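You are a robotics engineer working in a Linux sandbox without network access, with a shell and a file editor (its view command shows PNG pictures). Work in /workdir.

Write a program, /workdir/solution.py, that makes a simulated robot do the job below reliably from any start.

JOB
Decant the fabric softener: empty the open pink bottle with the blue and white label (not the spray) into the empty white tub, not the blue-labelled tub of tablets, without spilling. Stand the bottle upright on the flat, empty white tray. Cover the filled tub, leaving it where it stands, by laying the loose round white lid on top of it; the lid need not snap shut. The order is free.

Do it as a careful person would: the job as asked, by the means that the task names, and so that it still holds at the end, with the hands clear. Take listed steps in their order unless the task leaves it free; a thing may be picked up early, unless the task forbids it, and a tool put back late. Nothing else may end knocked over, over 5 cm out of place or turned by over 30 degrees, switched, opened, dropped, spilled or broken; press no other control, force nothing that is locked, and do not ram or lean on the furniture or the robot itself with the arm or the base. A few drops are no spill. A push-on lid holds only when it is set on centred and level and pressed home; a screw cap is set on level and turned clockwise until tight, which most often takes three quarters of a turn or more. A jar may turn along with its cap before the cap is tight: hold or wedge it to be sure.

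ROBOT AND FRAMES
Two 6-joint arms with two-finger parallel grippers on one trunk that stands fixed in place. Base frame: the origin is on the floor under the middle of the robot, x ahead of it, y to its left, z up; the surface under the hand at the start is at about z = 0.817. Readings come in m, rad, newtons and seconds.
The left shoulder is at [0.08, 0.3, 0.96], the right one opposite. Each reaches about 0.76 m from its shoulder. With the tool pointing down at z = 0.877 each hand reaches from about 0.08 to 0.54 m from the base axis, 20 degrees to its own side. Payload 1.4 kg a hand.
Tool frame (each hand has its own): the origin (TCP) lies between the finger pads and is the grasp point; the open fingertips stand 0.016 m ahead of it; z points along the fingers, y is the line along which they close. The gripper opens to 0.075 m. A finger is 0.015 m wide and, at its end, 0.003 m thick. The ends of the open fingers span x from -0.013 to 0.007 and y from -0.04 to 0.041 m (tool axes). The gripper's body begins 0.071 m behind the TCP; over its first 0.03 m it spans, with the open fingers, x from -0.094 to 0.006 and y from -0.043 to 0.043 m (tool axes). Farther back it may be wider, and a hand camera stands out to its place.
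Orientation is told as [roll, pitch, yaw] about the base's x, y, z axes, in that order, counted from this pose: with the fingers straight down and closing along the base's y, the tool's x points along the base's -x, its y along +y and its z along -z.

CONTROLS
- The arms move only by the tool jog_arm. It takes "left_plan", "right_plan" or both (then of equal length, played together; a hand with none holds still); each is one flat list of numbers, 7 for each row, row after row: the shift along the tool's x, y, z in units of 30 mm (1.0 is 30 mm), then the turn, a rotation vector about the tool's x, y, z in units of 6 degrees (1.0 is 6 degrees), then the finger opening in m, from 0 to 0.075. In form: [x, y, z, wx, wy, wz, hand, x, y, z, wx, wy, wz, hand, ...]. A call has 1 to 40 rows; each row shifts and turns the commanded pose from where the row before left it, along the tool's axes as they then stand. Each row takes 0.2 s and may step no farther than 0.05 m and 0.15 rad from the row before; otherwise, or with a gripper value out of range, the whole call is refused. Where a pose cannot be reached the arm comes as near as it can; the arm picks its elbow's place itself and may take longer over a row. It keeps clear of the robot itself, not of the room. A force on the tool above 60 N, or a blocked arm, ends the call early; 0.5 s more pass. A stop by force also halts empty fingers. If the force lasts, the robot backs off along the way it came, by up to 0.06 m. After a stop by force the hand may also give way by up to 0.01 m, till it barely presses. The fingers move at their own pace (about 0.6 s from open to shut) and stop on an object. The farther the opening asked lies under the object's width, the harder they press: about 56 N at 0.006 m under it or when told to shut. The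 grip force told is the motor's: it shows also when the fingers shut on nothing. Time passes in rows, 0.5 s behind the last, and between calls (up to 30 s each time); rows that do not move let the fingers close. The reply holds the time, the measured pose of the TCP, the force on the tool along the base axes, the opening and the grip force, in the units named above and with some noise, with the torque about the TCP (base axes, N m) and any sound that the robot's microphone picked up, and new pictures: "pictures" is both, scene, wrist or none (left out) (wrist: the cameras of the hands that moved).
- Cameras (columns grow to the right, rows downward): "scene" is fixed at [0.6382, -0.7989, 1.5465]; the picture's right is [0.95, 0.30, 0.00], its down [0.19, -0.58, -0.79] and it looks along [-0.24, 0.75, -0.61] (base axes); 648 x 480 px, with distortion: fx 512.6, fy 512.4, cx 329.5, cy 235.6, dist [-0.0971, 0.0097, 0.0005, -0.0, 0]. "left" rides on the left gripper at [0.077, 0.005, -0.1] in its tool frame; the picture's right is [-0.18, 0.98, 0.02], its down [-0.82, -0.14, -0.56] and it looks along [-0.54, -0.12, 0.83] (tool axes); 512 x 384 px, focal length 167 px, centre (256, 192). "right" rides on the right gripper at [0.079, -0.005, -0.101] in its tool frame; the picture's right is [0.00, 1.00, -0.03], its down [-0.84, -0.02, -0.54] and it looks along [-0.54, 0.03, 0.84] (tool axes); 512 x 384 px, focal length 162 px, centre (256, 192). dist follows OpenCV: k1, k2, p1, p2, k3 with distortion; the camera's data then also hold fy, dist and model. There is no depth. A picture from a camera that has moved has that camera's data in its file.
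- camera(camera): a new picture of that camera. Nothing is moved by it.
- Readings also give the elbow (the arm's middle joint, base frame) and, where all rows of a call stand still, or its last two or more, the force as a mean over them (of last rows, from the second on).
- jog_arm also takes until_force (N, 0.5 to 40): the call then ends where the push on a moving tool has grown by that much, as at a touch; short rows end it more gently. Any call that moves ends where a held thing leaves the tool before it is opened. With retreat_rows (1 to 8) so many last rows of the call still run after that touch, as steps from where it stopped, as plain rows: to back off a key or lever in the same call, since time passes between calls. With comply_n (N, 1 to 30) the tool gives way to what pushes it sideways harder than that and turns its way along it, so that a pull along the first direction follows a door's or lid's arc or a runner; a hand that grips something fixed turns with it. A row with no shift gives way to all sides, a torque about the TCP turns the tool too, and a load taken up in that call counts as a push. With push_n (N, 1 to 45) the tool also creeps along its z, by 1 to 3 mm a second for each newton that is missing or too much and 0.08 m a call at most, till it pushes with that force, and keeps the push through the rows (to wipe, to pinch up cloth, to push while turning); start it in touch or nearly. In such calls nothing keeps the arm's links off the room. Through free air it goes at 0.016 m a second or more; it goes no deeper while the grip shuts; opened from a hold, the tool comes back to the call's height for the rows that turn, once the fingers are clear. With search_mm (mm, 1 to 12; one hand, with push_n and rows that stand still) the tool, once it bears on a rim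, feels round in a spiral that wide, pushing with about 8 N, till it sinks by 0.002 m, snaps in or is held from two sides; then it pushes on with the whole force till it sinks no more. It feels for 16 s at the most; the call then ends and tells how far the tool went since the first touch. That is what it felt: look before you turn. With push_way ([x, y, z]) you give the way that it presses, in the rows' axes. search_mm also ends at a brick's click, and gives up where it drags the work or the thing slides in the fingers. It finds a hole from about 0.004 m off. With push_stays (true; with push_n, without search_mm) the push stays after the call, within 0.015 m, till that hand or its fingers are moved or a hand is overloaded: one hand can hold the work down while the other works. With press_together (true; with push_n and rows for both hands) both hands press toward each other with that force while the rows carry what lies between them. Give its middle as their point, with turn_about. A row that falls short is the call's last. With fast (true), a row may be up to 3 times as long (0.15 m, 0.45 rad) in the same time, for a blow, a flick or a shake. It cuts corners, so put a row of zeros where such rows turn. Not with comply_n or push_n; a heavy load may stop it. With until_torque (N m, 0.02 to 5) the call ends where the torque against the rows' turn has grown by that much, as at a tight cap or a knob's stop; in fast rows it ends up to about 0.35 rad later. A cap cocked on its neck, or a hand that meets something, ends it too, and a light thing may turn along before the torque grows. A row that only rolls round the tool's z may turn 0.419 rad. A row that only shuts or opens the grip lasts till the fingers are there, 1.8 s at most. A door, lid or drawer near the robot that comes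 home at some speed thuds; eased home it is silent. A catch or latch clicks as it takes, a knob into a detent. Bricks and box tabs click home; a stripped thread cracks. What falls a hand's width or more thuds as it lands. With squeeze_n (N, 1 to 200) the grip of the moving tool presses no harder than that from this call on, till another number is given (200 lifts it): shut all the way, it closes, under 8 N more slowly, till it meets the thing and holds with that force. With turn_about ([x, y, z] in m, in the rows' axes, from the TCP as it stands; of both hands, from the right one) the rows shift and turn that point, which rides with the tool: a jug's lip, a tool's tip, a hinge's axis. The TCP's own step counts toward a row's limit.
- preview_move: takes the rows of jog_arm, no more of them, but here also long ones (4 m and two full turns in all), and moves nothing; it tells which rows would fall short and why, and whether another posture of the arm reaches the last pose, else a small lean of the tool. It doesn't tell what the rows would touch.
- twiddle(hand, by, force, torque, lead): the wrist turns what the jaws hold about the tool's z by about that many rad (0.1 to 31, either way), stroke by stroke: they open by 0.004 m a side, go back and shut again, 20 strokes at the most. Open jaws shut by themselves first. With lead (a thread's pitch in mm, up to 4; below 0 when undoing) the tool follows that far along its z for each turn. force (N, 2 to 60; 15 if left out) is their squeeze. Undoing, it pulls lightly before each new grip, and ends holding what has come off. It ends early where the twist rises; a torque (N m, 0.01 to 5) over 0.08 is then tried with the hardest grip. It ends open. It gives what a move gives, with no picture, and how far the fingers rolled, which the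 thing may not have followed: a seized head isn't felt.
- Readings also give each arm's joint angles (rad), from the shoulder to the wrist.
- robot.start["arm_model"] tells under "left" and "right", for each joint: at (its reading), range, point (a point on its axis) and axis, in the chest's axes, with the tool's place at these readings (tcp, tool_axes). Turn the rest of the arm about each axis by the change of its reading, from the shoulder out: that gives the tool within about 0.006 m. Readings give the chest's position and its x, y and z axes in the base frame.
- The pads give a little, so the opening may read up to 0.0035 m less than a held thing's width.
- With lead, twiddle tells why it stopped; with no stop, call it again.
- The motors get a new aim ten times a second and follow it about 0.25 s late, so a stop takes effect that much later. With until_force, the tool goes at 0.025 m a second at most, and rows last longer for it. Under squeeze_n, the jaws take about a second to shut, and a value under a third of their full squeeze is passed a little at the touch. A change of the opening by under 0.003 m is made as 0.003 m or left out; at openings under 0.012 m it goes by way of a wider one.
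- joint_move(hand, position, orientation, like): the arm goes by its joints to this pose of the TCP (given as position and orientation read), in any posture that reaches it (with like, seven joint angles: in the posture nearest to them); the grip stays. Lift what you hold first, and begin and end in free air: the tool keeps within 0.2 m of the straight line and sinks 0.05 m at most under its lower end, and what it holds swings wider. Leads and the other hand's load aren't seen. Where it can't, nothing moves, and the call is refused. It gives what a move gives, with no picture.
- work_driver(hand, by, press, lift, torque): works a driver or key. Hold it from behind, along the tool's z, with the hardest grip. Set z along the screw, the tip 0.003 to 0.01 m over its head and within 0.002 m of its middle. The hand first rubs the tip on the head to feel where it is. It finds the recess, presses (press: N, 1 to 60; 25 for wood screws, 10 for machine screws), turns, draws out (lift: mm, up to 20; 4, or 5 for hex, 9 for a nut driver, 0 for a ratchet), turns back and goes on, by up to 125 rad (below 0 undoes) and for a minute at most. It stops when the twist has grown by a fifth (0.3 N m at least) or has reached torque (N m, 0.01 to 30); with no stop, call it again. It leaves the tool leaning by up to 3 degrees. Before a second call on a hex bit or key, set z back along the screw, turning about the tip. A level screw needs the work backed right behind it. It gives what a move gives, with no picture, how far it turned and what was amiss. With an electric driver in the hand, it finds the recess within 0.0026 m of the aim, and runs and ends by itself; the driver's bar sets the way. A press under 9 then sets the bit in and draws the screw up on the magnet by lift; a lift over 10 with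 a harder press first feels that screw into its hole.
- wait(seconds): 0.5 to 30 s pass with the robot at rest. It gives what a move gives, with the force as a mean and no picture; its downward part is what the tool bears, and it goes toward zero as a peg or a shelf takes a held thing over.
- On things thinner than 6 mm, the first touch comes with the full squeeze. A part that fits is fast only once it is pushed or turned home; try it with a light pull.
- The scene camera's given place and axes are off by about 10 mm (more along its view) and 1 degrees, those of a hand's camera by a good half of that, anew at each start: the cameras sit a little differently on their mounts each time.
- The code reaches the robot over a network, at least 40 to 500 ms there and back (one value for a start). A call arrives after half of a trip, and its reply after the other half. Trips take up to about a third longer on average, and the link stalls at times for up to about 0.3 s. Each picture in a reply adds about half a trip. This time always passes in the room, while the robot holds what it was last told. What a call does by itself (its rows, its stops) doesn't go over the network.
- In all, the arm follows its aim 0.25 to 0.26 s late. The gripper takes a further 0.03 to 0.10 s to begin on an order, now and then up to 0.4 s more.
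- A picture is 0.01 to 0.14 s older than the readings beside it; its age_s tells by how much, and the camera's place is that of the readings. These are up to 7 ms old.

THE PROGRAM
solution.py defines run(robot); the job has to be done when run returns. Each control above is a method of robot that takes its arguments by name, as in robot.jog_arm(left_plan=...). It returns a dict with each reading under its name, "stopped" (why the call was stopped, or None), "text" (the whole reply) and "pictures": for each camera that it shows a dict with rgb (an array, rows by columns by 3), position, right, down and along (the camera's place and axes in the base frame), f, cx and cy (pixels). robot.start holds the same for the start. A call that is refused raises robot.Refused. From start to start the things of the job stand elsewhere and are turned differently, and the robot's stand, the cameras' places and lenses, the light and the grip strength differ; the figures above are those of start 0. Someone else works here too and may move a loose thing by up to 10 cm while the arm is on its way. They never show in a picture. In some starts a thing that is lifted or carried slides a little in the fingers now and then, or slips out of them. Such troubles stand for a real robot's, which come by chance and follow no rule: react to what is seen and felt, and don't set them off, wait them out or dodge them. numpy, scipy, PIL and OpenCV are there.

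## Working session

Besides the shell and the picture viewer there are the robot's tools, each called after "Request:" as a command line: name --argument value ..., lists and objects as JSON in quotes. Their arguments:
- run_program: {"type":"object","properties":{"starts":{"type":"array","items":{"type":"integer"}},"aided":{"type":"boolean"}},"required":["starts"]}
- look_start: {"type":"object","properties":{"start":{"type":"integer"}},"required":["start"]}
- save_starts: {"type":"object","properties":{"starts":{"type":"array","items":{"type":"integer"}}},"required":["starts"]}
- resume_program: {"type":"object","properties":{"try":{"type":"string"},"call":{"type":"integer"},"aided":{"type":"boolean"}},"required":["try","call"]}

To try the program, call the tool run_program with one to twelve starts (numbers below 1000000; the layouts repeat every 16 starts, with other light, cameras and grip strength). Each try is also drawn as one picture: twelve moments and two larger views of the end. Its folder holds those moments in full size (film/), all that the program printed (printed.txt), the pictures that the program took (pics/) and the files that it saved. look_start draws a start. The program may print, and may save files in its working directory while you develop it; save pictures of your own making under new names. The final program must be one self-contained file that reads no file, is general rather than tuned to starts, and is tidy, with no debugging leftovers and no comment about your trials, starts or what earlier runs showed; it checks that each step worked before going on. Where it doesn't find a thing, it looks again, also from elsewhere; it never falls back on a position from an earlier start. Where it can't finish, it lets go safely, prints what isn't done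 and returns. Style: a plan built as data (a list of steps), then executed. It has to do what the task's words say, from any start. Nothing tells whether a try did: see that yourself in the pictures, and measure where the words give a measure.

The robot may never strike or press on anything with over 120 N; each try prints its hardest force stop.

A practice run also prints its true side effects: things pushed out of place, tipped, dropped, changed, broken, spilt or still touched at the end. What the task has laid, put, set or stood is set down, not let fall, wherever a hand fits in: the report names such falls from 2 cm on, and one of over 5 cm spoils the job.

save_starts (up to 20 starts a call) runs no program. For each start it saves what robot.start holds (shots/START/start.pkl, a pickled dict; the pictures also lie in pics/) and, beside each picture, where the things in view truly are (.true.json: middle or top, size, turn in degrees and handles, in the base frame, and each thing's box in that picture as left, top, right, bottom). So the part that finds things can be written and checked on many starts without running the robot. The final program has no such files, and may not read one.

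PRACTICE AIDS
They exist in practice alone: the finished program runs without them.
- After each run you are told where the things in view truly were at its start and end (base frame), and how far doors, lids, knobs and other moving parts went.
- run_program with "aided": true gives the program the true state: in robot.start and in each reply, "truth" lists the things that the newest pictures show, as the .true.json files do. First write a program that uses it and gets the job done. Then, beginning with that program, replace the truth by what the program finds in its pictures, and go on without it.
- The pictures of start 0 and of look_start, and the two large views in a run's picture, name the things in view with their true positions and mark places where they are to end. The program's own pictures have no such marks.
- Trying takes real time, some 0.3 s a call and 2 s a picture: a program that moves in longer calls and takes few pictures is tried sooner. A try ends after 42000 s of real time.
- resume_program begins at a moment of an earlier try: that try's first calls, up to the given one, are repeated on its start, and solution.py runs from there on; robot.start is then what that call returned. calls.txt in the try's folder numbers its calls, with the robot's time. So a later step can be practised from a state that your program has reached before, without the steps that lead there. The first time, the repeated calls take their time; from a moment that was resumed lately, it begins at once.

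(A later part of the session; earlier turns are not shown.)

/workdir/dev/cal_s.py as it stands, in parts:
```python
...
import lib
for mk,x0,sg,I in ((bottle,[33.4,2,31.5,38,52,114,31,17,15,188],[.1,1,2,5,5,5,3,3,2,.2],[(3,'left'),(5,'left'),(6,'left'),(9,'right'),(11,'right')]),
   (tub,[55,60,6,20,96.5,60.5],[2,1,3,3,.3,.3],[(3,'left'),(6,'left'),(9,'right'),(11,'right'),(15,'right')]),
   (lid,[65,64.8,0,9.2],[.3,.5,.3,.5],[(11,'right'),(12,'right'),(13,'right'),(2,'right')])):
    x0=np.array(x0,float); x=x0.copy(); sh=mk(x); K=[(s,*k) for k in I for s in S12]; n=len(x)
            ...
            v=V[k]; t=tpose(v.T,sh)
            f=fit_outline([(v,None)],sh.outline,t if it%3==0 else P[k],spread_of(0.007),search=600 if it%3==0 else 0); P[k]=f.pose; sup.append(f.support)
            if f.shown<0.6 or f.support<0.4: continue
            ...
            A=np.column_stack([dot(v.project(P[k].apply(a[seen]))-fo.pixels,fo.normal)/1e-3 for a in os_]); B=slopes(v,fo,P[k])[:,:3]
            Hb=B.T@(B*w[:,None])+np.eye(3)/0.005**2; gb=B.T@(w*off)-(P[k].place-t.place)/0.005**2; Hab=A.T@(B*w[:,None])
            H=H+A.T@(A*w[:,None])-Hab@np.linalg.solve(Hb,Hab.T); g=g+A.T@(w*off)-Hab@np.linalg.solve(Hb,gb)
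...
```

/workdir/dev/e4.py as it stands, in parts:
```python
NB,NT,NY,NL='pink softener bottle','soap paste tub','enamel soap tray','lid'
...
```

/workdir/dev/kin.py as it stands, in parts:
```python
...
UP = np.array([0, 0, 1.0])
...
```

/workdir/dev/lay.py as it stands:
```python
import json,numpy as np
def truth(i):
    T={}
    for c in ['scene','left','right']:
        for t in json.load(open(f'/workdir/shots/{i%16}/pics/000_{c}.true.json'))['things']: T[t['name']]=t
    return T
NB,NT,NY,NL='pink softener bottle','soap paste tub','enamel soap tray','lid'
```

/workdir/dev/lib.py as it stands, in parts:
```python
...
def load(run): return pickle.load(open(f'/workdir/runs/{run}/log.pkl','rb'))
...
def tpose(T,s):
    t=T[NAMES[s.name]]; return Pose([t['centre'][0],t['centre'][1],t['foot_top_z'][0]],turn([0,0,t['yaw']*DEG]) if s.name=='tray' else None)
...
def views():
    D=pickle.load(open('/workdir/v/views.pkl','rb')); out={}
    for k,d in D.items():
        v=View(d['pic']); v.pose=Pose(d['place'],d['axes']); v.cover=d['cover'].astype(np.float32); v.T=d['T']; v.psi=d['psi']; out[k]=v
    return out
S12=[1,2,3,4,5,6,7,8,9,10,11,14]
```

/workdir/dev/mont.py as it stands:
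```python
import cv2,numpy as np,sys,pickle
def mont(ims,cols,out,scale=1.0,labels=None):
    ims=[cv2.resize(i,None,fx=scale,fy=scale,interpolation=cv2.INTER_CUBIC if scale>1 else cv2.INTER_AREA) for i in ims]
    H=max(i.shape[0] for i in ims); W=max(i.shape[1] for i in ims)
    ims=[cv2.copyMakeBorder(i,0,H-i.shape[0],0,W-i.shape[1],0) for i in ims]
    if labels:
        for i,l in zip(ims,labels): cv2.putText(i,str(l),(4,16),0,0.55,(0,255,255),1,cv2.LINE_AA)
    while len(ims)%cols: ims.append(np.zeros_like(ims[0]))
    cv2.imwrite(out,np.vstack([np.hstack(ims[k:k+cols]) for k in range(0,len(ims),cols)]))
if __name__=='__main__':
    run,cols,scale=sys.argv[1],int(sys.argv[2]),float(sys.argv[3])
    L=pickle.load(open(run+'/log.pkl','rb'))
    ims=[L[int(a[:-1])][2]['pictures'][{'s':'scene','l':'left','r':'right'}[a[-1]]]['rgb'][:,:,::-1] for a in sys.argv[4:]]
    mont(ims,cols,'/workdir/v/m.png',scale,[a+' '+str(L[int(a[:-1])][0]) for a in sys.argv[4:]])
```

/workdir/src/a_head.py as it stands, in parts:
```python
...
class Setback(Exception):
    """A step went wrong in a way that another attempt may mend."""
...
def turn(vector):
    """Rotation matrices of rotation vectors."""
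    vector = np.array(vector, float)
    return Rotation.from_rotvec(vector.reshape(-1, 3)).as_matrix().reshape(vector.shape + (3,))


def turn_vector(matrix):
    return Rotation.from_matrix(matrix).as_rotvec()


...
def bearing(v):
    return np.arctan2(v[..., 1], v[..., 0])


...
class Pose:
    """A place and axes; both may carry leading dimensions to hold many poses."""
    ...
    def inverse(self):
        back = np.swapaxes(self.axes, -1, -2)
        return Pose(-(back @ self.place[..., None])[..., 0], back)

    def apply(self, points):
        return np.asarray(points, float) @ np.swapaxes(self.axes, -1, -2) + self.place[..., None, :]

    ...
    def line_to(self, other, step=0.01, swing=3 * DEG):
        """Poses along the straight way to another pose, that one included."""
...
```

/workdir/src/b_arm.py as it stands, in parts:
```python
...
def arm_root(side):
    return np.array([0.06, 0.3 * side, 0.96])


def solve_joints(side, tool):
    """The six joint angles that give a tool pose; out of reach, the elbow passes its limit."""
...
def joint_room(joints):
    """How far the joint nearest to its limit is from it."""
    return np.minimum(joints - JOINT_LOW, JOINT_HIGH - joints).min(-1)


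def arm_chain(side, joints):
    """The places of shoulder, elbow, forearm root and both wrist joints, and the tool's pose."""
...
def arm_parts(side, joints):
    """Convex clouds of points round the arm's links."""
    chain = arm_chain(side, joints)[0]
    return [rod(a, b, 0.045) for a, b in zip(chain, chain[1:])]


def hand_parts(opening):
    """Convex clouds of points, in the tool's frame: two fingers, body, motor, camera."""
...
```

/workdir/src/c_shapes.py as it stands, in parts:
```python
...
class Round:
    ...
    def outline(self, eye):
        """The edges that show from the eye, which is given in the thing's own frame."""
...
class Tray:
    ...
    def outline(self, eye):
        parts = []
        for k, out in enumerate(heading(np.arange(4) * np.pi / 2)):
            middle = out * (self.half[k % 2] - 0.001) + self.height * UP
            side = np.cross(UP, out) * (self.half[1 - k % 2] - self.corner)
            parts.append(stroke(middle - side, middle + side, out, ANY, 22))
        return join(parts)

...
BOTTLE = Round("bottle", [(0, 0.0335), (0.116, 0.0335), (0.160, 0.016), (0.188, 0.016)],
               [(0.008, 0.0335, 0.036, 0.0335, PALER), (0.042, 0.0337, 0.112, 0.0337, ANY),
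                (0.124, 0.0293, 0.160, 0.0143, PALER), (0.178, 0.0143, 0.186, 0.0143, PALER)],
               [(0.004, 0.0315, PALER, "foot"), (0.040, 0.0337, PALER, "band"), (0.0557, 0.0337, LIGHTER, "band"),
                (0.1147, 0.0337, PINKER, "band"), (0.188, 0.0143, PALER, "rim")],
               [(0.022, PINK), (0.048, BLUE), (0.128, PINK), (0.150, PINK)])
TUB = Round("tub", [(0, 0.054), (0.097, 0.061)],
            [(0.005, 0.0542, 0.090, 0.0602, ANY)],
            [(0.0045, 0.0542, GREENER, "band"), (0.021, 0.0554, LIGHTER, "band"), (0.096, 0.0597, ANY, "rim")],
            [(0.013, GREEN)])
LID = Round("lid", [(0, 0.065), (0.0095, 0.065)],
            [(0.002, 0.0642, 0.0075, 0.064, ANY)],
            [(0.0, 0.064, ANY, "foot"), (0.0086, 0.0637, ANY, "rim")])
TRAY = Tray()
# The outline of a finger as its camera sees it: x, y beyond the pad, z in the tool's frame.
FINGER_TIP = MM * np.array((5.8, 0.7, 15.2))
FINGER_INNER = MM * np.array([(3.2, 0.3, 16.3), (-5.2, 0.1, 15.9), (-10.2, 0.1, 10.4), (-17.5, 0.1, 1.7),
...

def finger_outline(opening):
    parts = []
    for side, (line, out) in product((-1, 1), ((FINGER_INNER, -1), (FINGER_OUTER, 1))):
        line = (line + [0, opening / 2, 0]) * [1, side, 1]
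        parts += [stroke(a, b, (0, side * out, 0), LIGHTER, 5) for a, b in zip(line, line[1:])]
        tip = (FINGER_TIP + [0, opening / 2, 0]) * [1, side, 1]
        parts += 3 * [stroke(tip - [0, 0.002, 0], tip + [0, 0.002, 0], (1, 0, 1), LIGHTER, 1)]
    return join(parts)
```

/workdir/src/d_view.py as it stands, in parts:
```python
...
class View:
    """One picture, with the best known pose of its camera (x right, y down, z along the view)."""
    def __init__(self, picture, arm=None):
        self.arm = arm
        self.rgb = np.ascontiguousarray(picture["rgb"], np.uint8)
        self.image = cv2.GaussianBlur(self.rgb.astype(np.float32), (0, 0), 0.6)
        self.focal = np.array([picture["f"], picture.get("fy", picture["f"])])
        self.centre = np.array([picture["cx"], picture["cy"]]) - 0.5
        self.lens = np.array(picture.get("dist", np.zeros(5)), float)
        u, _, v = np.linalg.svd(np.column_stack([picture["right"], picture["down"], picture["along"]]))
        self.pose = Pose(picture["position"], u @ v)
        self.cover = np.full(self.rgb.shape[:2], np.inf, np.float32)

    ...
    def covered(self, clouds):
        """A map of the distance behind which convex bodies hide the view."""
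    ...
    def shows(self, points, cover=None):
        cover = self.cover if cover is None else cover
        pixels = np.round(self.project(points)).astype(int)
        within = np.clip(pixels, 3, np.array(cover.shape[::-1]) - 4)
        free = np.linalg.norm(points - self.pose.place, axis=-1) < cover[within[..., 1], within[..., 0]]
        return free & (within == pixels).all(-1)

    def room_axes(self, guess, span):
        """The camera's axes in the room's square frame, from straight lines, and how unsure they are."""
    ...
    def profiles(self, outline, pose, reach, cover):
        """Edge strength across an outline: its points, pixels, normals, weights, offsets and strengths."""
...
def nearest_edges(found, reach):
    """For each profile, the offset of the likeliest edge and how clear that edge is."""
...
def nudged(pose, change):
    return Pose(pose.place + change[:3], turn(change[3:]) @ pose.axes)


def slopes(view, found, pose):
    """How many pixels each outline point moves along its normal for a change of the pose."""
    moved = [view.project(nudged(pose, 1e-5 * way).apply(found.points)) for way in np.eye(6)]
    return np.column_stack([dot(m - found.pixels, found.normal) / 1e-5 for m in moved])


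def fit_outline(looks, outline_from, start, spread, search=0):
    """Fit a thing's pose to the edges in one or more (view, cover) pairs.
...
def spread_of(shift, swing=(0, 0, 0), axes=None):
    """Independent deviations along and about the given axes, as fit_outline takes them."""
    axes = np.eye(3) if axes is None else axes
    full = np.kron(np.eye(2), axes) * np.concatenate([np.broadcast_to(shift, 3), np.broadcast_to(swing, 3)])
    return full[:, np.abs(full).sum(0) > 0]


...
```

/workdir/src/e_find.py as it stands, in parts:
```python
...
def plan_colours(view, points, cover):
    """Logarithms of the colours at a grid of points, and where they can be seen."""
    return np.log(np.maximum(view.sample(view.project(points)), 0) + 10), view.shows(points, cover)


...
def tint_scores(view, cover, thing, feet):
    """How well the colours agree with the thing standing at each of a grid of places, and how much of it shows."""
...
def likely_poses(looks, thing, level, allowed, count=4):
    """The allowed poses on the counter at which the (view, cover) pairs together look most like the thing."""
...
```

```bash
cd /workdir && python3 - <<'E'
import re
s=open('src/c_shapes.py').read()
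a=s.index('FINGER_TIP ='); b=s.index('def finger_outline')
blk=re.sub(r'\((-?[\d.]+), (-?[\d.]+), (-?[\d.]+)\)',lambda m:'(%.1f, %s, %.1f)'%(float(m[1])+1.5,m[2],float(m[3])-1.8),s[a:b])
open('src/c_shapes.py','w').write(s[:a]+blk+s[b:]); print(blk)
E
cat > src/f_belief.py <<'E'
# ---------------------------------------------------------------- measured quantities

class Belief:
    """A Kalman filter over named blocks of numbers."""

    def __init__(self):
        self.state, self.doubt, self.slots = np.zeros(0), np.zeros((0, 0)), {}

    def __getitem__(self, name):
        return self.state[self.slots[name]]

    def renew(self, name, spread, value=0.0, keep=0.0):
        """Start a block afresh; keep is the share of its old value that carries over."""
        if name not in self.slots:
            self.slots[name] = len(self.state) + np.arange(len(spread))
            self.state, self.doubt = np.pad(self.state, (0, len(spread))), np.pad(self.doubt, (0, len(spread)))
        slot = self.slots[name]
        self.state[slot] = keep * self.state[slot] + (1 - keep) * np.asarray(value)
        self.doubt[slot] *= keep
        self.doubt[:, slot] *= keep
        self.doubt[slot, slot] += (1 - keep ** 2) * np.square(spread)

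    def learn(self, miss, noise, gate=30.0):
        """Take in that miss() is zero up to noise, unless that is too unlikely; tell whether it was taken."""
        state, residue, columns = self.state, miss(), []
        for way in np.eye(len(state)):
            self.state = state + 1e-6 * way
            columns.append((miss() - residue) / 1e-6)
        self.state, slope = state, np.column_stack(columns)
        weight = np.linalg.inv(slope @ self.doubt @ slope.T + noise)
        if residue @ weight @ residue > gate:
            return False
        gain = self.doubt @ slope.T @ weight
        self.state = state - gain @ residue
        self.doubt -= gain @ slope @ self.doubt
        self.doubt = (self.doubt + self.doubt.T) / 2
        return True


E
cat > src/g_motion.py <<'E'
# ---------------------------------------------------------------- moving an arm

JOINT_STIFFNESS = np.array([80.0, 80.0, 80.0, 22.0, 14.0, 10.0])
JOINT_FRICTION = DEG * np.array([0.2, 0.45, 0.45, 0.3, 0.2, 0.15])
HAND_SLACK = [1.5 * MM] * 3 + [0.4 * DEG] * 3


class Arm:
    """One arm.  Poses given to it and taken from it are true ones, with the errors of its readings taken out."""

    def __init__(self, robot, name, belief, readings):
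        self.robot, self.name, self.belief, self.readings = robot, name, belief, readings
        self.side = 1 if name == "left" else -1
        self.command, self.asked = self.read_pose(), WIDE_OPEN
        self.mount = self.read_pose().inverse() @ View(robot.start["pictures"][name]).pose
        self.held, self.hold, self.weight = None, None, 0.0
        self.home_lever = self.levers(self.joints())[:3]
        belief.renew((name, "joints"), DEG * np.array([0.8, 0.6, 0.6, 2.5, 2.5, 2.5]))
        belief.renew((name, "shift"), [2 * MM] * 3)
        belief.renew((name, "slack"), HAND_SLACK)

    def read(self, quantity):
        return np.array(self.readings[f"{self.name}_{quantity}"], float)

    def read_pose(self):
        return Pose(self.read("position"), Rotation.from_euler("xyz", self.read("orientation")).as_matrix() * [-1, 1, -1])

    def joints(self):
        return solve_joints(self.side, self.read_pose())

    def levers(self, joints):
        """Shift and turn of the tool for a unit turn of each joint."""
        here, moved = (arm_chain(self.side, q)[1] for q in (joints, joints + 1e-5 * np.eye(6)))
        return np.hstack([moved.place - here.place, turn_vector(moved.axes @ here.axes.T)]).T / 1e-5

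    def errors(self):
        bias, slack = self.belief[self.name, "joints"], self.belief[self.name, "slack"]
        return bias, self.belief[self.name, "shift"] + slack[:3] - self.home_lever @ bias, turn(slack[3:])

    def tool(self, joints=None):
        bias, shift, twist = self.errors()
        pose = arm_chain(self.side, (self.joints() if joints is None else joints) + bias)[1]
        return Pose(pose.place + shift, pose.axes @ twist)

    def joints_for(self, pose):
        bias, shift, twist = self.errors()
        return solve_joints(self.side, Pose(pose.place - shift, pose.axes @ twist.T)) - bias

    def room(self, pose):
        return joint_room(self.joints_for(pose))

    def azimuth(self, place):
        return bearing(place - arm_root(self.side))

    def sag(self, joints):
        """How far each joint gives under one newton at the tool."""
        return -self.levers(joints)[2] / JOINT_STIFFNESS

    def lag(self):
        return solve_joints(self.side, self.command) - self.joints()

    def felt_weight(self):
        """The load on the hand, from how far the joints have given; it falls as something bears the hand."""
        pattern = self.sag(self.joints()) / JOINT_FRICTION
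        return float(-pattern @ (self.lag() / JOINT_FRICTION) / (pattern @ pattern))

    def follow(self, path, step=0.03, swing=0.12):
        """Go through joint postures, leading the joints by what load and friction take; step and swing are per row."""
        path = np.vstack([self.joints(), path])
        tools = arm_chain(self.side, path)[1]
        turns = np.linalg.norm(turn_vector(tools.axes[1:] @ np.swapaxes(tools.axes[:-1], 1, 2)), axis=1)
        shifts = np.linalg.norm(np.diff(tools.place, axis=0), axis=1)
        clock = np.append(0, np.cumsum(np.maximum(shifts / step, turns / swing) + 1e-9))
        ticks = np.linspace(0, 1, int(1.5 * clock[-1]) + 2)
        ticks = clock[-1] * (ticks - 0.5 * np.sin(2 * np.pi * ticks) / (2 * np.pi))
        postures = np.column_stack([np.interp(ticks, clock, column) for column in path.T])
        rest = self.lag() + self.weight * self.sag(path[0])
        lead = np.clip(rest, -JOINT_FRICTION, JOINT_FRICTION)
        rest, commands = rest - lead, []
        for before, posture in zip(postures, postures[1:]):
            lead = np.clip(lead + 2 * (posture - before), -JOINT_FRICTION, JOINT_FRICTION)
            rest = rest * np.exp(-np.abs(posture - before).max() / 0.15)
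            commands.append(np.clip(posture + lead + rest - self.weight * self.sag(posture),
                                    JOINT_LOW + [0.01, 0.01, -0.12, 0.01, 0.0, 0.01], JOINT_HIGH - 0.01))
        self.send(arm_chain(self.side, commands + commands[-1:])[1])

    def send(self, poses, **options):
        """Command these poses, one row each where a row can be so long."""
        ends = [self.command]
        for pose in poses:
            ends += ends[-1].line_to(pose, 0.048, 0.145)
        for first in range(0, len(ends) - 1, 40):
            part = ends[first:first + 41]
            moves = [a.inverse() @ b for a, b in zip(part, part[1:])]
            rows = [[*move.place / 0.03, *turn_vector(move.axes) / (6 * DEG), self.asked] for move in moves]
            before = self.joints()
            reply = self.robot.jog_arm(**{f"{self.name}_plan": np.ravel(rows).tolist()}, **options)
            self.readings.update(reply)
            self.belief.renew((self.name, "slack"), HAND_SLACK, keep=0.98 * np.exp(-np.abs(self.joints() - before).max()))
            self.command = part[-1]
            if reply["stopped"] or "out of reach" in reply["text"]:
                self.command = self.read_pose()
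                raise Setback(f"the {self.name} arm stopped short ({reply['stopped'] or 'out of reach'})")

    def move(self, pose, step=0.02, swing=0.1):
        """Go straight to a pose."""
        path = self.joints_for(self.tool().line_to(pose))
        if joint_room(path).min() < min(joint_room(self.joints()), 0) - 0.06:
            raise Setback(f"the {self.name} hand cannot go straight to where it has to")
        self.follow(path, step, swing)

    def settle(self, pose, within=2 * MM, tries=4, point=(0, 0, 0)):
        """Correct the hand till a point that rides with it is where the pose puts it; return what is left."""
        for attempt in range(tries + 1):
            here = self.tool()
            miss = np.linalg.norm(here.apply([point]) - pose.apply([point]))
            if attempt == tries or max(miss, 0.1 * np.linalg.norm(turn_vector(here.axes.T @ pose.axes))) < within:
                return miss
            self.follow(self.joints_for(pose), 0.008, 0.04)

    def fingers(self, opening, **options):
        self.asked = opening
        self.send([self.command] * 3, **options)
        return float(self.read("opening"))


E
cat > src/h_bench.py <<'E'
# ---------------------------------------------------------------- what stands where

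class Bench:
    """The counter, the things on it and the cameras that watch them."""

    def __init__(self, robot):
        self.robot, self.belief, self.readings = robot, Belief(), dict(robot.start)
        self.arms = self.left, self.right = [Arm(robot, name, self.belief, self.readings) for name in ("left", "right")]
        self.standing, self.edge = {}, None
        self.scene = View(robot.start["pictures"]["scene"]).pose
        self.belief.renew("level", [0.012], 0.817)
        self.belief.renew("room", [10 * DEG])
        self.belief.renew("scene", [0.012] * 3 + [1.0 * DEG] * 3)
        for thing in (BOTTLE, TUB, LID, TRAY):
            self.belief.renew((thing, "size"), [0.012])
        self.level_view(self.view(robot.start["pictures"]["scene"]), 15 * DEG)

    @property
    def level(self):
        return self.belief["level"][0]

    @property
    def room(self):
        """Axes of the room: x into the counter, y along its front edge."""
        return turn(self.belief["room"] * UP)

    def inset(self, points):
        """How far points lie in from the counter's front edge."""
        return (points - self.edge) @ self.room[:, 0]

    def place(self, thing):
        return np.append(self.belief[thing], self.level)

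    def pose(self, thing):
        return Pose(self.place(thing), self.standing[thing])

    def size(self, thing):
        return 1 + self.belief[thing, "size"][0]

    def bodies(self):
        """The poses of all things whose whereabouts are known."""
        held = {arm.held: arm.tool() @ arm.hold for arm in self.arms if arm.held}
        return {**{thing: self.pose(thing) for thing in self.standing}, **held}

    # -------- pictures

    def camera(self, view):
        return view.arm.tool(view.joints) @ view.arm.mount if view.arm else nudged(self.scene, self.belief["scene"])

    def view(self, picture, arm=None):
        view = View(picture, arm)
        view.pose, clouds = self.camera(view), []
        for other in self.arms:
            hand = [other.tool().apply(part) for part in hand_parts(other.read("opening"))]
            clouds += hand[:4] if other is arm else hand + arm_parts(other.side, other.joints())
        view.cover = view.covered(clouds)
        return view

    def level_view(self, view, span):
        """Learn from the room's straight lines how the view's camera is turned."""
        axes, unsure = view.room_axes(self.room.T @ view.pose.axes, span)
        if unsure < 0.5 * DEG:
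            self.belief.learn(lambda: turn_vector(self.room @ axes @ self.camera(view).axes.T),
                              np.eye(3) * (0.12 * DEG + 2 * unsure) ** 2)
        view.pose = self.camera(view)
        return view

    def picture(self, arm=None):
        name = arm.name if arm else "scene"
        return self.robot.camera(camera=name)["pictures"][name]

    def look(self, arm=None, span=3 * DEG):
        """A new view from an arm's camera, or from the fixed one."""
        view = self.view(self.picture(arm), arm)
        return self.level_view(view, span) if arm else view

    def calibrate(self, arm, pictures):
        """Find how a camera sits on its hand from the open fingers in its pictures."""
        view = View({**pictures[0], "rgb": np.mean([picture["rgb"] for picture in pictures], 0)})
        view.pose, outline = arm.mount, finger_outline(arm.read("opening"))
        fit = fit_outline([(view, None)], lambda eye: outline, Pose([0, 0, 0]), spread_of(0.0055, 0.6 * DEG), 20000)
        if fit.support > 0.8:
            arm.mount = fit.pose.inverse() @ arm.mount
        return fit.support > 0.8

    def look_for(self, thing, view):
        """The view, brought up to date, with what may hide the thing in it."""
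        view.pose = self.camera(view)
        return view, view.covered([pose.apply(other.cloud) for other, pose in self.bodies().items() if other is not thing])

    # -------- finding things

    def sightings(self, thing, looks, guess, spread):
        """The thing's outline fitted in each view that shows the guessed place, and how convincing they are together."""
        found, total, weight = [], 0.0, 0.1
        for view, cover in looks:
            if view.shows(guess.apply(thing.cloud), cover).mean() < 0.25:
                continue
            fit = fit_outline([(view, cover)], thing.outline, guess,
                              spread_of(spread, (0, 0, 3 * DEG * (thing is TRAY))), 1500)
            merit = fit.support
            if thing.tints:
                score, shown = np.ravel(tint_scores(view, cover, thing, fit.pose.place[None, None]))
                merit *= 1 - 0.4 * max(shown - 1.5 * score, 0)
            if fit.shown > 0.35:
                total, weight = total + fit.shown ** 2 * merit, weight + fit.shown ** 2
                found += [(view, fit)] if merit > 0.5 else []
        return total / weight, found

    def note(self, thing, view, fit):
        """Take in one sighting; tell whether it agrees with what is believed."""
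        axes = view.pose.axes
        seen = (fit.pose.place - view.pose.place) @ axes
        noise = np.linalg.inv(fit.sure[:3, :3] + np.eye(3) * 100) + np.eye(3) * (0.7 * MM + 0.002 * np.linalg.norm(seen)) ** 2
        return self.belief.learn(
            lambda: axes @ (self.camera(view).inverse().apply([self.place(thing)])[0] / self.size(thing) - seen), noise, 20)

    def free_places(self, thing):
        """Where on the plan a thing can stand: on the counter, in reach and clear of the others."""
        reach = np.min([np.linalg.norm((PLAN_GRID - arm_root(side))[..., :2], axis=-1) for side in (-1, 1)], 0)
        free = (reach < 0.84) & (True if self.edge is None else self.inset(PLAN_GRID) > 0)
        for other in set(self.standing) - {thing, TRAY}:
            free &= np.linalg.norm((PLAN_GRID - self.place(other))[..., :2], axis=-1) > other.radius + 0.025
        return free

    def locate(self, thing, views, spread=0.005):
        """Look for a thing where it was and then all over the counter; tell whether it was found."""
        looks = [self.look_for(thing, view) for view in views]
        merit, found = self.sightings(thing, looks, self.pose(thing), 0.003) if thing in self.standing else (0, [])
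        if merit < 0.62:
            for guess in likely_poses(looks, thing, self.level, self.free_places(thing)):
                rival = self.sightings(thing, looks, guess, (spread + 0.003, spread + 0.003, spread))
                if rival[0] > max(merit + 0.02, 0.55):
                    merit, found = rival
        if merit < 0.5:
            return False
        found.sort(key=lambda sighting: -np.linalg.det(sighting[1].sure[:2, :2]))
        best = found[0][1].pose
        if thing not in self.standing or not self.note(thing, *found[0]):
            self.belief.renew(thing, [0.05] * 2, best.place[:2])
            self.note(thing, *found[0])
        for sighting in found[1:]:
            self.note(thing, *sighting)
        self.standing[thing] = best.axes
        return True

    def find_edge(self, views):
        """Find the counter's front edge: its upper corner, and the lower one from cameras in front of it."""
        inward, thickness = np.arange(0.33, 0.62, MM), np.arange(0.025, 0.06, 0.002)[:, None]
        grid = np.stack(np.meshgrid(inward, np.arange(-0.5, 0.5, 0.01), self.level, indexing="ij"), -1)[:, :, 0]
        votes = 0
        for view in views:
            colours, seen = plan_colours(view, grid @ self.room.T, None)
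            change = np.abs(colours[3:] - colours[:-3]).mean(-1)
            strength = np.array([np.median(row[shown]) if shown.sum() > 15 else 0
                                 for row, shown in zip(change, seen[3:] & seen[:-3])])
            ahead, _, above = (view.pose.place - self.level * UP) @ self.room
            lower = inward - np.maximum(inward - ahead, 0) * thickness / (above + thickness)
            for line in (inward, lower):
                votes = votes + np.interp(line, inward[3:] - 1.5 * MM, np.sqrt(strength)) * (1 if view.arm else 0.3)
        self.edge = self.room[:, 0] * inward[votes.max(0).argmax()]


E
sed -i 's/        self.arm = arm$/        self.arm, self.joints = arm, arm and arm.joints()/' src/d_view.py
cat > dev/t9.py <<'E'
from lib import *
class R: pass
np.set_printoptions(precision=1)
for s in map(int,sys.argv[1:]) if sys.argv[1:] else S12:
    L=load(f'007_start{s}'); T=truth(s); r=R(); r.start=L[0][2]; t0=time.time(); b=Bench(r); M=[]
    o=b.sightings
    def sg(thing,looks,guess,spread):
        x=o(thing,looks,guess,spread); M.append((gap(guess.place,tpose(T,thing).place)<0.025,x[0])); return x
    b.sightings=sg
    def V(i,arm,span=3*DEG):
        b.readings.update(L[i][2]); v=b.view(L[i][2]['pictures'][arm.name if arm else 'scene'],arm); return b.level_view(v,span) if arm else v
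    def loc(sh,vs,*a):
        M.clear(); ok=b.locate(sh,vs,*a)
        return '%s %.2f/%.2f %s'%(sh.name[:3],max([m for t,m in M if t],default=0),max([m for t,m in M if not t],default=0),'%.0f,%.0f,%.0f'%tuple((b.place(sh)-tpose(T,sh).place)*1000) if ok else 'NO')
    assert b.calibrate(b.left,[L[i][2]['pictures']['left'] for i in (0,1,3)]) and b.calibrate(b.right,[L[i][2]['pictures']['right'] for i in (0,2,9)])
    V(1,b.left,9*DEG);V(2,b.right,9*DEG); vs=[V(2,None),V(3,b.left),V(9,b.right)]; b.find_edge(vs)
    print(s,'psi %.1f'%(b.belief['room'][0]/DEG-(T[NL]['yaw']%360-180)),loc(BOTTLE,vs,0.01),'|',loc(TUB,vs),'|',loc(LID,vs),'|',loc(TRAY,vs),end=' ')
    b.find_edge(vs); print('inset %.1f'%(b.inset(tpose(T,LID).place)*1000),'t %.0f'%(time.time()-t0))
    print('     ',loc(BOTTLE,[V(5,b.left)]),'|',loc(BOTTLE,[V(6,b.left)]),'|',loc(LID,[v:=V(11,b.right)]),b.find_edge([v]) or '%.1f'%(b.inset(b.place(LID))*1000),'|',loc(LID,[V(12,b.right)]),'|',loc(LID,[V(13,b.right)]),'|',loc(TUB,[V(15,b.right)]))
E
cd dev; python3 t9.py
```

```text
FINGER_TIP = MM * np.array((7.3, 0.7, 13.4))
FINGER_INNER = MM * np.array([(4.7, 0.3, 14.5), (-3.7, 0.1, 14.1), (-8.7, 0.1, 8.6), (-16.0, 0.1, -0.1),
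                              (-24.9, 0.7, -10.1), (-33.7, 1.3, -19.7), (-41.9, 1.9, -28.5)])
FINGER_OUTER = MM * np.array([(7.3, 2.2, 13.7), (7.2, 3.0, 11.2), (7.3, 5.7, -4.2), (7.5, 7.3, -13.5),
                              (7.7, 11.9, -25.4), (7.8, 16.5, -36.5), (7.9, 20.2, -45.6)])



1 psi -0.4 bot 0.74/0.74 -0,2,4 | tub 0.71/0.72 -1,4,5 | lid 0.80/0.41 -0,4,4 | tra 0.90/0.90 0,1,4 inset 38.3 t 5
      bot 0.66/0.00 -0,2,2 | bot 0.60/0.35 -0,2,2 | lid 0.71/0.00 1,0,1 39.4 | lid 0.77/0.00 1,0,1 | lid 0.67/0.00 1,-0,0 | tub 0.63/0.00 1,2,0
2 psi -0.2 bot 0.74/0.74 0,3,1 | tub 0.73/0.25 1,1,3 | lid 0.79/0.75 2,1,2 | tra 0.91/0.89 0,-0,1 inset 37.6 t 5
      bot 0.65/0.00 0,1,1 | bot 0.61/0.57 0,2,0 | lid 0.75/0.00 1,-1,-1 38.5 | lid 0.71/0.00 1,-1,-1 | lid 0.71/0.00 1,-1,-1 | tub 0.68/0.00 1,0,-1
3 psi 0.1 bot 0.65/0.65 -1,2,1 | tub 0.73/0.73 -0,1,2 | lid 0.75/0.39 0,1,2 | tra 0.90/0.88 -1,-0,1 inset 38.2 t 5
      bot 0.61/0.60 -1,1,1 | bot 0.53/0.52 -1,1,0 | lid 0.69/0.00 0,-0,0 39.6 | lid 0.62/0.00 1,-0,0 | lid 0.67/0.00 1,-0,-0 | tub 0.53/0.52 3,2,-0
4 psi -0.1 bot 0.74/0.74 0,-1,2 | tub 0.67/0.67 0,-1,2 | lid 0.76/0.75 0,-1,2 | tra 0.92/0.90 1,-1,1 inset 38.2 t 5
      bot 0.61/0.63 1,-1,1 | bot 0.59/0.59 1,-1,0 | lid 0.74/0.00 -0,-1,0 38.8 | lid 0.70/0.00 -0,-1,0 | lid 0.73/0.00 -0,-1,-0 | tub 0.56/0.25 1,-0,-0
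5 psi 0.7 bot 0.74/0.74 -1,1,2 | tub 0.74/0.73 2,1,4 | lid 0.78/0.75 1,2,3 | tra 0.88/0.87 -0,-2,3 inset 38.1 t 5
      bot 0.72/0.00 0,1,3 | bot 0.64/0.00 0,1,2 | lid 0.73/0.00 1,-1,1 39.3 | lid 0.61/0.00 1,-1,1 | lid 0.61/0.00 1,-1,1 | tub 0.55/0.27 2,0,1
6 psi -0.8 bot 0.72/0.72 -4,-0,5 | tub 0.76/0.76 -3,1,6 | lid 0.78/0.77 -2,3,5 | tra 0.91/0.90 2,-2,3 inset 41.1 t 5
      bot 0.68/0.00 -2,-0,2 | bot 0.62/0.62 -2,-0,2 | lid 0.81/0.00 -1,1,1 39.0 | lid 0.67/0.00 -1,0,1 | lid 0.72/0.00 -0,0,0 | tub 0.59/0.59 1,1,0
7 psi -1.2 bot 0.78/0.78 -1,-0,3 | tub 0.72/0.72 -1,0,4 | lid 0.81/0.81 -1,1,3 | tra 0.91/0.91 0,-2,3 inset 40.4 t 5
      bot 0.71/0.00 0,-1,3 | bot 0.69/0.00 0,-1,2 | lid 0.79/0.00 -1,-1,2 38.7 | lid 0.77/0.00 -1,-1,2 | lid 0.71/0.00 -2,-2,1 | tub 0.55/0.33 -0,-1,1
8 psi 0.9 bot 0.74/0.74 0,1,0 | tub 0.73/0.40 2,1,1 | lid 0.79/0.80 3,-2,-1 | tra 0.91/0.91 0,1,-1 inset 35.7 t 5
      bot 0.67/0.00 1,0,-0 | bot 0.64/0.00 1,0,-0 | lid 0.66/0.00 2,-2,-1 39.0 | lid 0.74/0.00 1,-2,-1 | lid 0.77/0.00 1,-2,-1 | tub 0.63/0.00 2,-0,-1
9 psi -0.2 bot 0.74/0.74 1,3,1 | tub 0.74/0.33 3,2,3 | lid 0.77/0.77 3,1,2 | tra 0.92/0.87 1,1,2 inset 35.7 t 5
      bot 0.68/0.00 2,2,1 | bot 0.64/0.00 2,2,1 | lid 0.70/0.00 3,-2,-1 39.0 | lid 0.74/0.00 3,-2,-1 | lid 0.77/0.00 2,-2,-0 | tub 0.60/0.60 3,-0,-0
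10 psi 0.2 bot 0.71/0.71 2,1,-0 | tub 0.58/0.57 2,-0,2 | lid 0.72/0.43 1,0,2 | tra 0.86/0.83 -0,-2,2 inset 38.9 t 5
      bot 0.64/0.00 1,1,1 | bot 0.58/0.58 1,1,1 | lid 0.63/0.00 -1,-2,-1 39.2 | lid 0.55/0.00 -1,-2,-1 | lid 0.75/0.00 -0,-2,-1 | tub 0.51/0.00 2,-0,-1
11 psi 0.0 bot 0.75/0.75 -2,2,1 | tub 0.69/0.68 -2,2,4 | lid 0.78/0.77 -2,2,3 | tra 0.92/0.91 0,-0,2 inset 42.2 t 5
      bot 0.59/0.59 -2,1,1 | bot 0.55/0.55 -2,1,1 | lid 0.74/0.00 -1,1,1 38.8 | lid 0.55/0.00 -1,1,0 | lid 0.62/0.00 0,0,-0 | tub 0.51/0.11 0,1,0
14 psi -0.3 bot 0.73/0.73 0,-1,1 | tub 0.72/0.72 2,-1,2 | lid 0.65/0.45 3,-1,0 | tra 0.85/0.85 4,-1,-1 inset 36.6 t 5
      bot 0.64/0.00 1,-0,-1 | bot 0.61/0.32 1,0,-1 | lid 0.67/0.00 -0,-2,-2 38.7 | lid 0.74/0.00 -2,-1,-1 | lid 0.73/0.00 -1,-1,-2 | tub 0.51/0.12 0,-1,-2
```

```bash
cd /workdir/dev; cat >> lib.py <<'E'
def crop2(view,shape,pose,size=400,cover=None):
    o=shape.outline((view.pose.place-pose.place)@pose.axes); fo=view.profiles(o,pose,2,cover); off,cl=nearest_edges(fo,2)
    w=fo.pixels; lo,hi=w.min(0),w.max(0); c=(lo+hi)/2; s=size/((hi-lo).max()*1.15+6)
    M=np.array([[s,0,size/2-s*c[0]],[0,s,size/2-s*c[1]]]); im=cv2.warpAffine(view.rgb[:,:,::-1],M,(size,size),flags=cv2.INTER_CUBIC)
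    for p,a,k in zip(w*s+M[:,2],off,cl): cv2.circle(im,tuple(np.round(p*16).astype(int).tolist()),20,(255,128,0) if k<0.5 else (0,0,255) if abs(a)>1 else (0,255,0),-1,cv2.LINE_AA,4)
    return im
E
cat > t2.py <<'E'
from lib import *
V=views(); ims=[]
for sh,ks in ((BOTTLE,[(3,6,'left'),(11,6,'left'),(10,6,'left'),(1,6,'left')]),(TUB,[(3,15,'right'),(10,15,'right'),(11,15,'right'),(14,15,'right')]),(LID,[(10,12,'right'),(11,12,'right'),(5,13,'right'),(10,11,'right')])):
    for k in ks:
        v=V[k]; f=fit_outline([(v,None)],sh.outline,tpose(v.T,sh),spread_of(0.008),search=3000)
        ims.append(crop2(v,sh,f.pose,380))
mont(ims,4,'/workdir/v/m.png')
E
python3 t2.py
```

```text
(no output)
```

View /workdir/v/m.png

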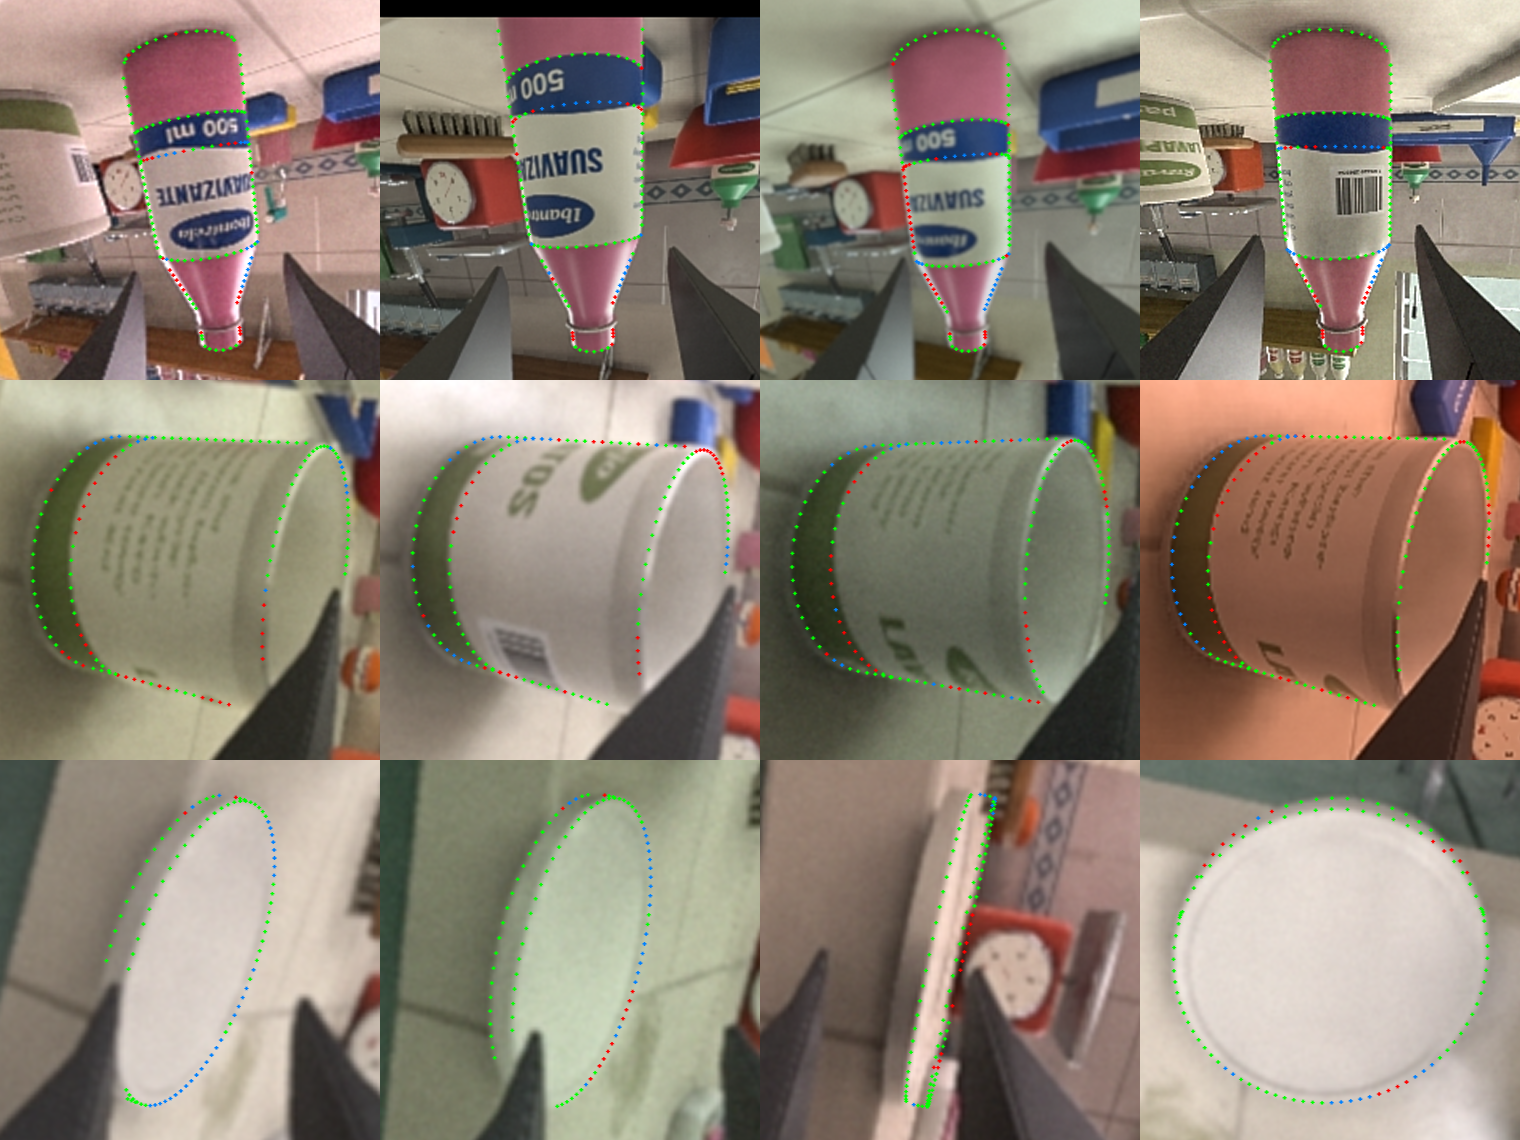

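```bash
cd /workdir/dev; sed -i 's/(0.0557, 0.0337, LIGHTER/(0.059, 0.0337, LIGHTER/' ../src/c_shapes.py
cat > mkviews.py <<'E'
from lib import *
class R: pass
out={}
for s in S12:
    L=load(f'007_start{s}'); T=truth(s); r=R(); r.start=L[0][2]; b=Bench(r)
    b.calibrate(b.left,[L[i][2]['pictures']['left'] for i in (0,1,3)]); b.calibrate(b.right,[L[i][2]['pictures']['right'] for i in (0,2,9)])
    for sh in (BOTTLE,TUB,LID,TRAY):
        t=tpose(T,sh); b.belief.renew(sh,[3e-4]*2,t.place[:2]); b.standing[sh]=t.axes
    b.belief.renew('level',[3e-4],t.place[2])
    for rep in range(2):
      for i,l in enumerate(L):
        for c,p in l[2]['pictures'].items():
            if c=='scene' and i!=2: continue
            arm=getattr(b,c) if c!='scene' else None; b.readings.update(l[2])
            if arm: b.belief.renew((c,'slack'),HAND_SLACK)
            v=b.view(p,arm)
            if arm: b.level_view(v,(9 if i<3 and not rep else 3)*DEG)
            out[s,i,c]=dict(pic=p,place=v.pose.place,axes=v.pose.axes,cover=v.cover.astype(np.float16),T=T,psi=b.belief['room'][0])
            if not rep:
              for sh in (BOTTLE,TUB,LID,TRAY):
                for x in b.sightings(sh,[b.look_for(sh,v)],b.pose(sh),0.004 if arm else 0.01)[1]: b.note(sh,*x)
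pickle.dump(out,open('/workdir/v/views.pkl','wb'))
E
python3 mkviews.py
sed -i 's/\[33.4,2,31.5,38,52,114,31,17,15,188\],\[.1,1,2,5,5,5,3,3,2,.2\]/[33.8,4,31.5,40,59,115,30,15,15,188],[1,2,2,5,5,5,3,3,2,1]/; s/\[55,60,6,20,96.5,60.5\],\[2,1,3,3,.3,.3\]/[54.5,60,5,22.5,96.5,60],[2,1,3,3,1,1]/; s/\[.3,.5,.3,.5\]/[1,1,1,1]/; s/spread_of(0.007)/spread_of(0.0025)/; s/0.005\*\*2/0.002**2/g; /k\[0\] in(6,15,13)/d' cal_s.py; python3 cal_s.py
```

```text
bottle [ 34.21   3.62  32.29  39.49  56.04 114.89  29.58  13.92  14.36 188.98]
(3, 'left') med [-0.75  0.95  1.65] sd [0.72 0.64 0.85] sup [0.72 0.73 0.79]
(5, 'left') med [ 0.44 -0.39 -0.17] sd [0.4  0.66 0.54] sup [0.69 0.7  0.73]
(6, 'left') med [ 0.49 -0.46 -0.54] sd [0.64 0.57 0.39] sup [0.63 0.64 0.68]
(9, 'right') med [ 0.36 -0.43  0.26] sd [0.68 0.96 0.58] sup [0.58 0.71 0.77]
(11, 'right') med [ 0.06 -0.54  0.11] sd [0.59 0.86 0.84] sup [0.02 0.17 0.57]
tub [53.8  59.91  6.84 23.45 98.62 59.29]
(3, 'left') med [-0.52 -0.15 -0.14] sd [1.2  1.92 1.94] sup [0.54 0.6  0.72]
(6, 'left') med [0.48 0.37 0.45] sd [0.98 1.73 0.64] sup [0.61 0.66 0.72]
(9, 'right') med [-0.37 -0.36  0.94] sd [0.97 0.8  1.39] sup [0.62 0.67 0.78]
(11, 'right') med [-0.12 -0.39  0.4 ] sd [0.66 0.7  0.69] sup [0.65 0.67 0.74]
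(15, 'right') med [-0.25  1.3   0.27] sd [1.28 0.81 1.39] sup [0.58 0.59 0.65]
lid [63.65 63.44 -0.52  7.8 ]
(11, 'right') med [-0.47  0.18  1.41] sd [0.96 0.69 2.09] sup [0.69 0.72 0.8 ]
(12, 'right') med [ 0.36 -0.26  0.18] sd [0.75 0.39 0.86] sup [0.64 0.65 0.82]
(13, 'right') med [-1.72 -0.48 -0.68] sd [1.75 0.79 1.92] sup [0.72 0.74 0.8 ]
(2, 'right') med [-0.39 -0.2  -0.69] sd [0.91 0.56 0.88] sup [0.54 0.57 0.72]
```

```bash
cd /workdir/dev; cat > t10.py <<'E'
from lib import *
V=views()
for sh,ks in ((BOTTLE,[(3,'left'),(9,'right'),(5,'left'),(6,'left')]),(TUB,[(9,'right'),(11,'right'),(6,'left'),(15,'right')])):
  for k in ks:
    R=[]
    for s in S12:
        v=V[(s,*k)]; p=tpose(v.T,sh); fo=v.profiles(sh.outline(v.pose.place-p.place),p,5,None)
        if fo is None: continue
        off=fo.offsets[fo.strength.argmax(1)]; sl=slopes(v,fo,p)[:,2]/1000
        R.append([np.median((off/sl)[m]) if (m:=np.abs(fo.points[:,2]-h)<1e-6).sum()>3 else np.nan for h,*_ in sh.rings])
    print(sh.name,k,np.nanmedian(R,0)+[r[0]*1000 for r in sh.rings],np.nanstd(R,0))
E
python3 t10.py
```

```text
bottle (3, 'left') [  2.99  39.25  55.36 115.35 184.26] [1.45 1.46 1.65 1.   3.61]
bottle (9, 'right') [  3.1   39.23  53.81 115.19 182.84] [6.35 1.04 1.54 0.98 2.44]
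bottle (5, 'left') [  3.28  39.09  56.32 114.69 188.77] [0.65 0.65 1.3  0.65 0.55]
bottle (6, 'left') [  2.81  38.85  56.76 114.01 188.4 ] [0.56 0.46 1.25 0.4  0.77]
tub (9, 'right') [ 6.79 24.14 99.11] [1.19 1.05 0.91]
tub (11, 'right') [ 7.   24.67 98.63] [0.64 0.65 0.97]
tub (6, 'left') [ 7.38 24.73 98.91] [0.73 1.1  0.58]
tub (15, 'right') [ 7.16 23.77 98.83] [1.03 1.84 0.97]/workdir/dev/t10.py:10: RuntimeWarning: divide by zero encountered in divide
  R.append([np.median((off/sl)[m]) if (m:=np.abs(fo.points[:,2]-h)<1e-6).sum()>3 else np.nan for h,*_ in sh.rings])
```

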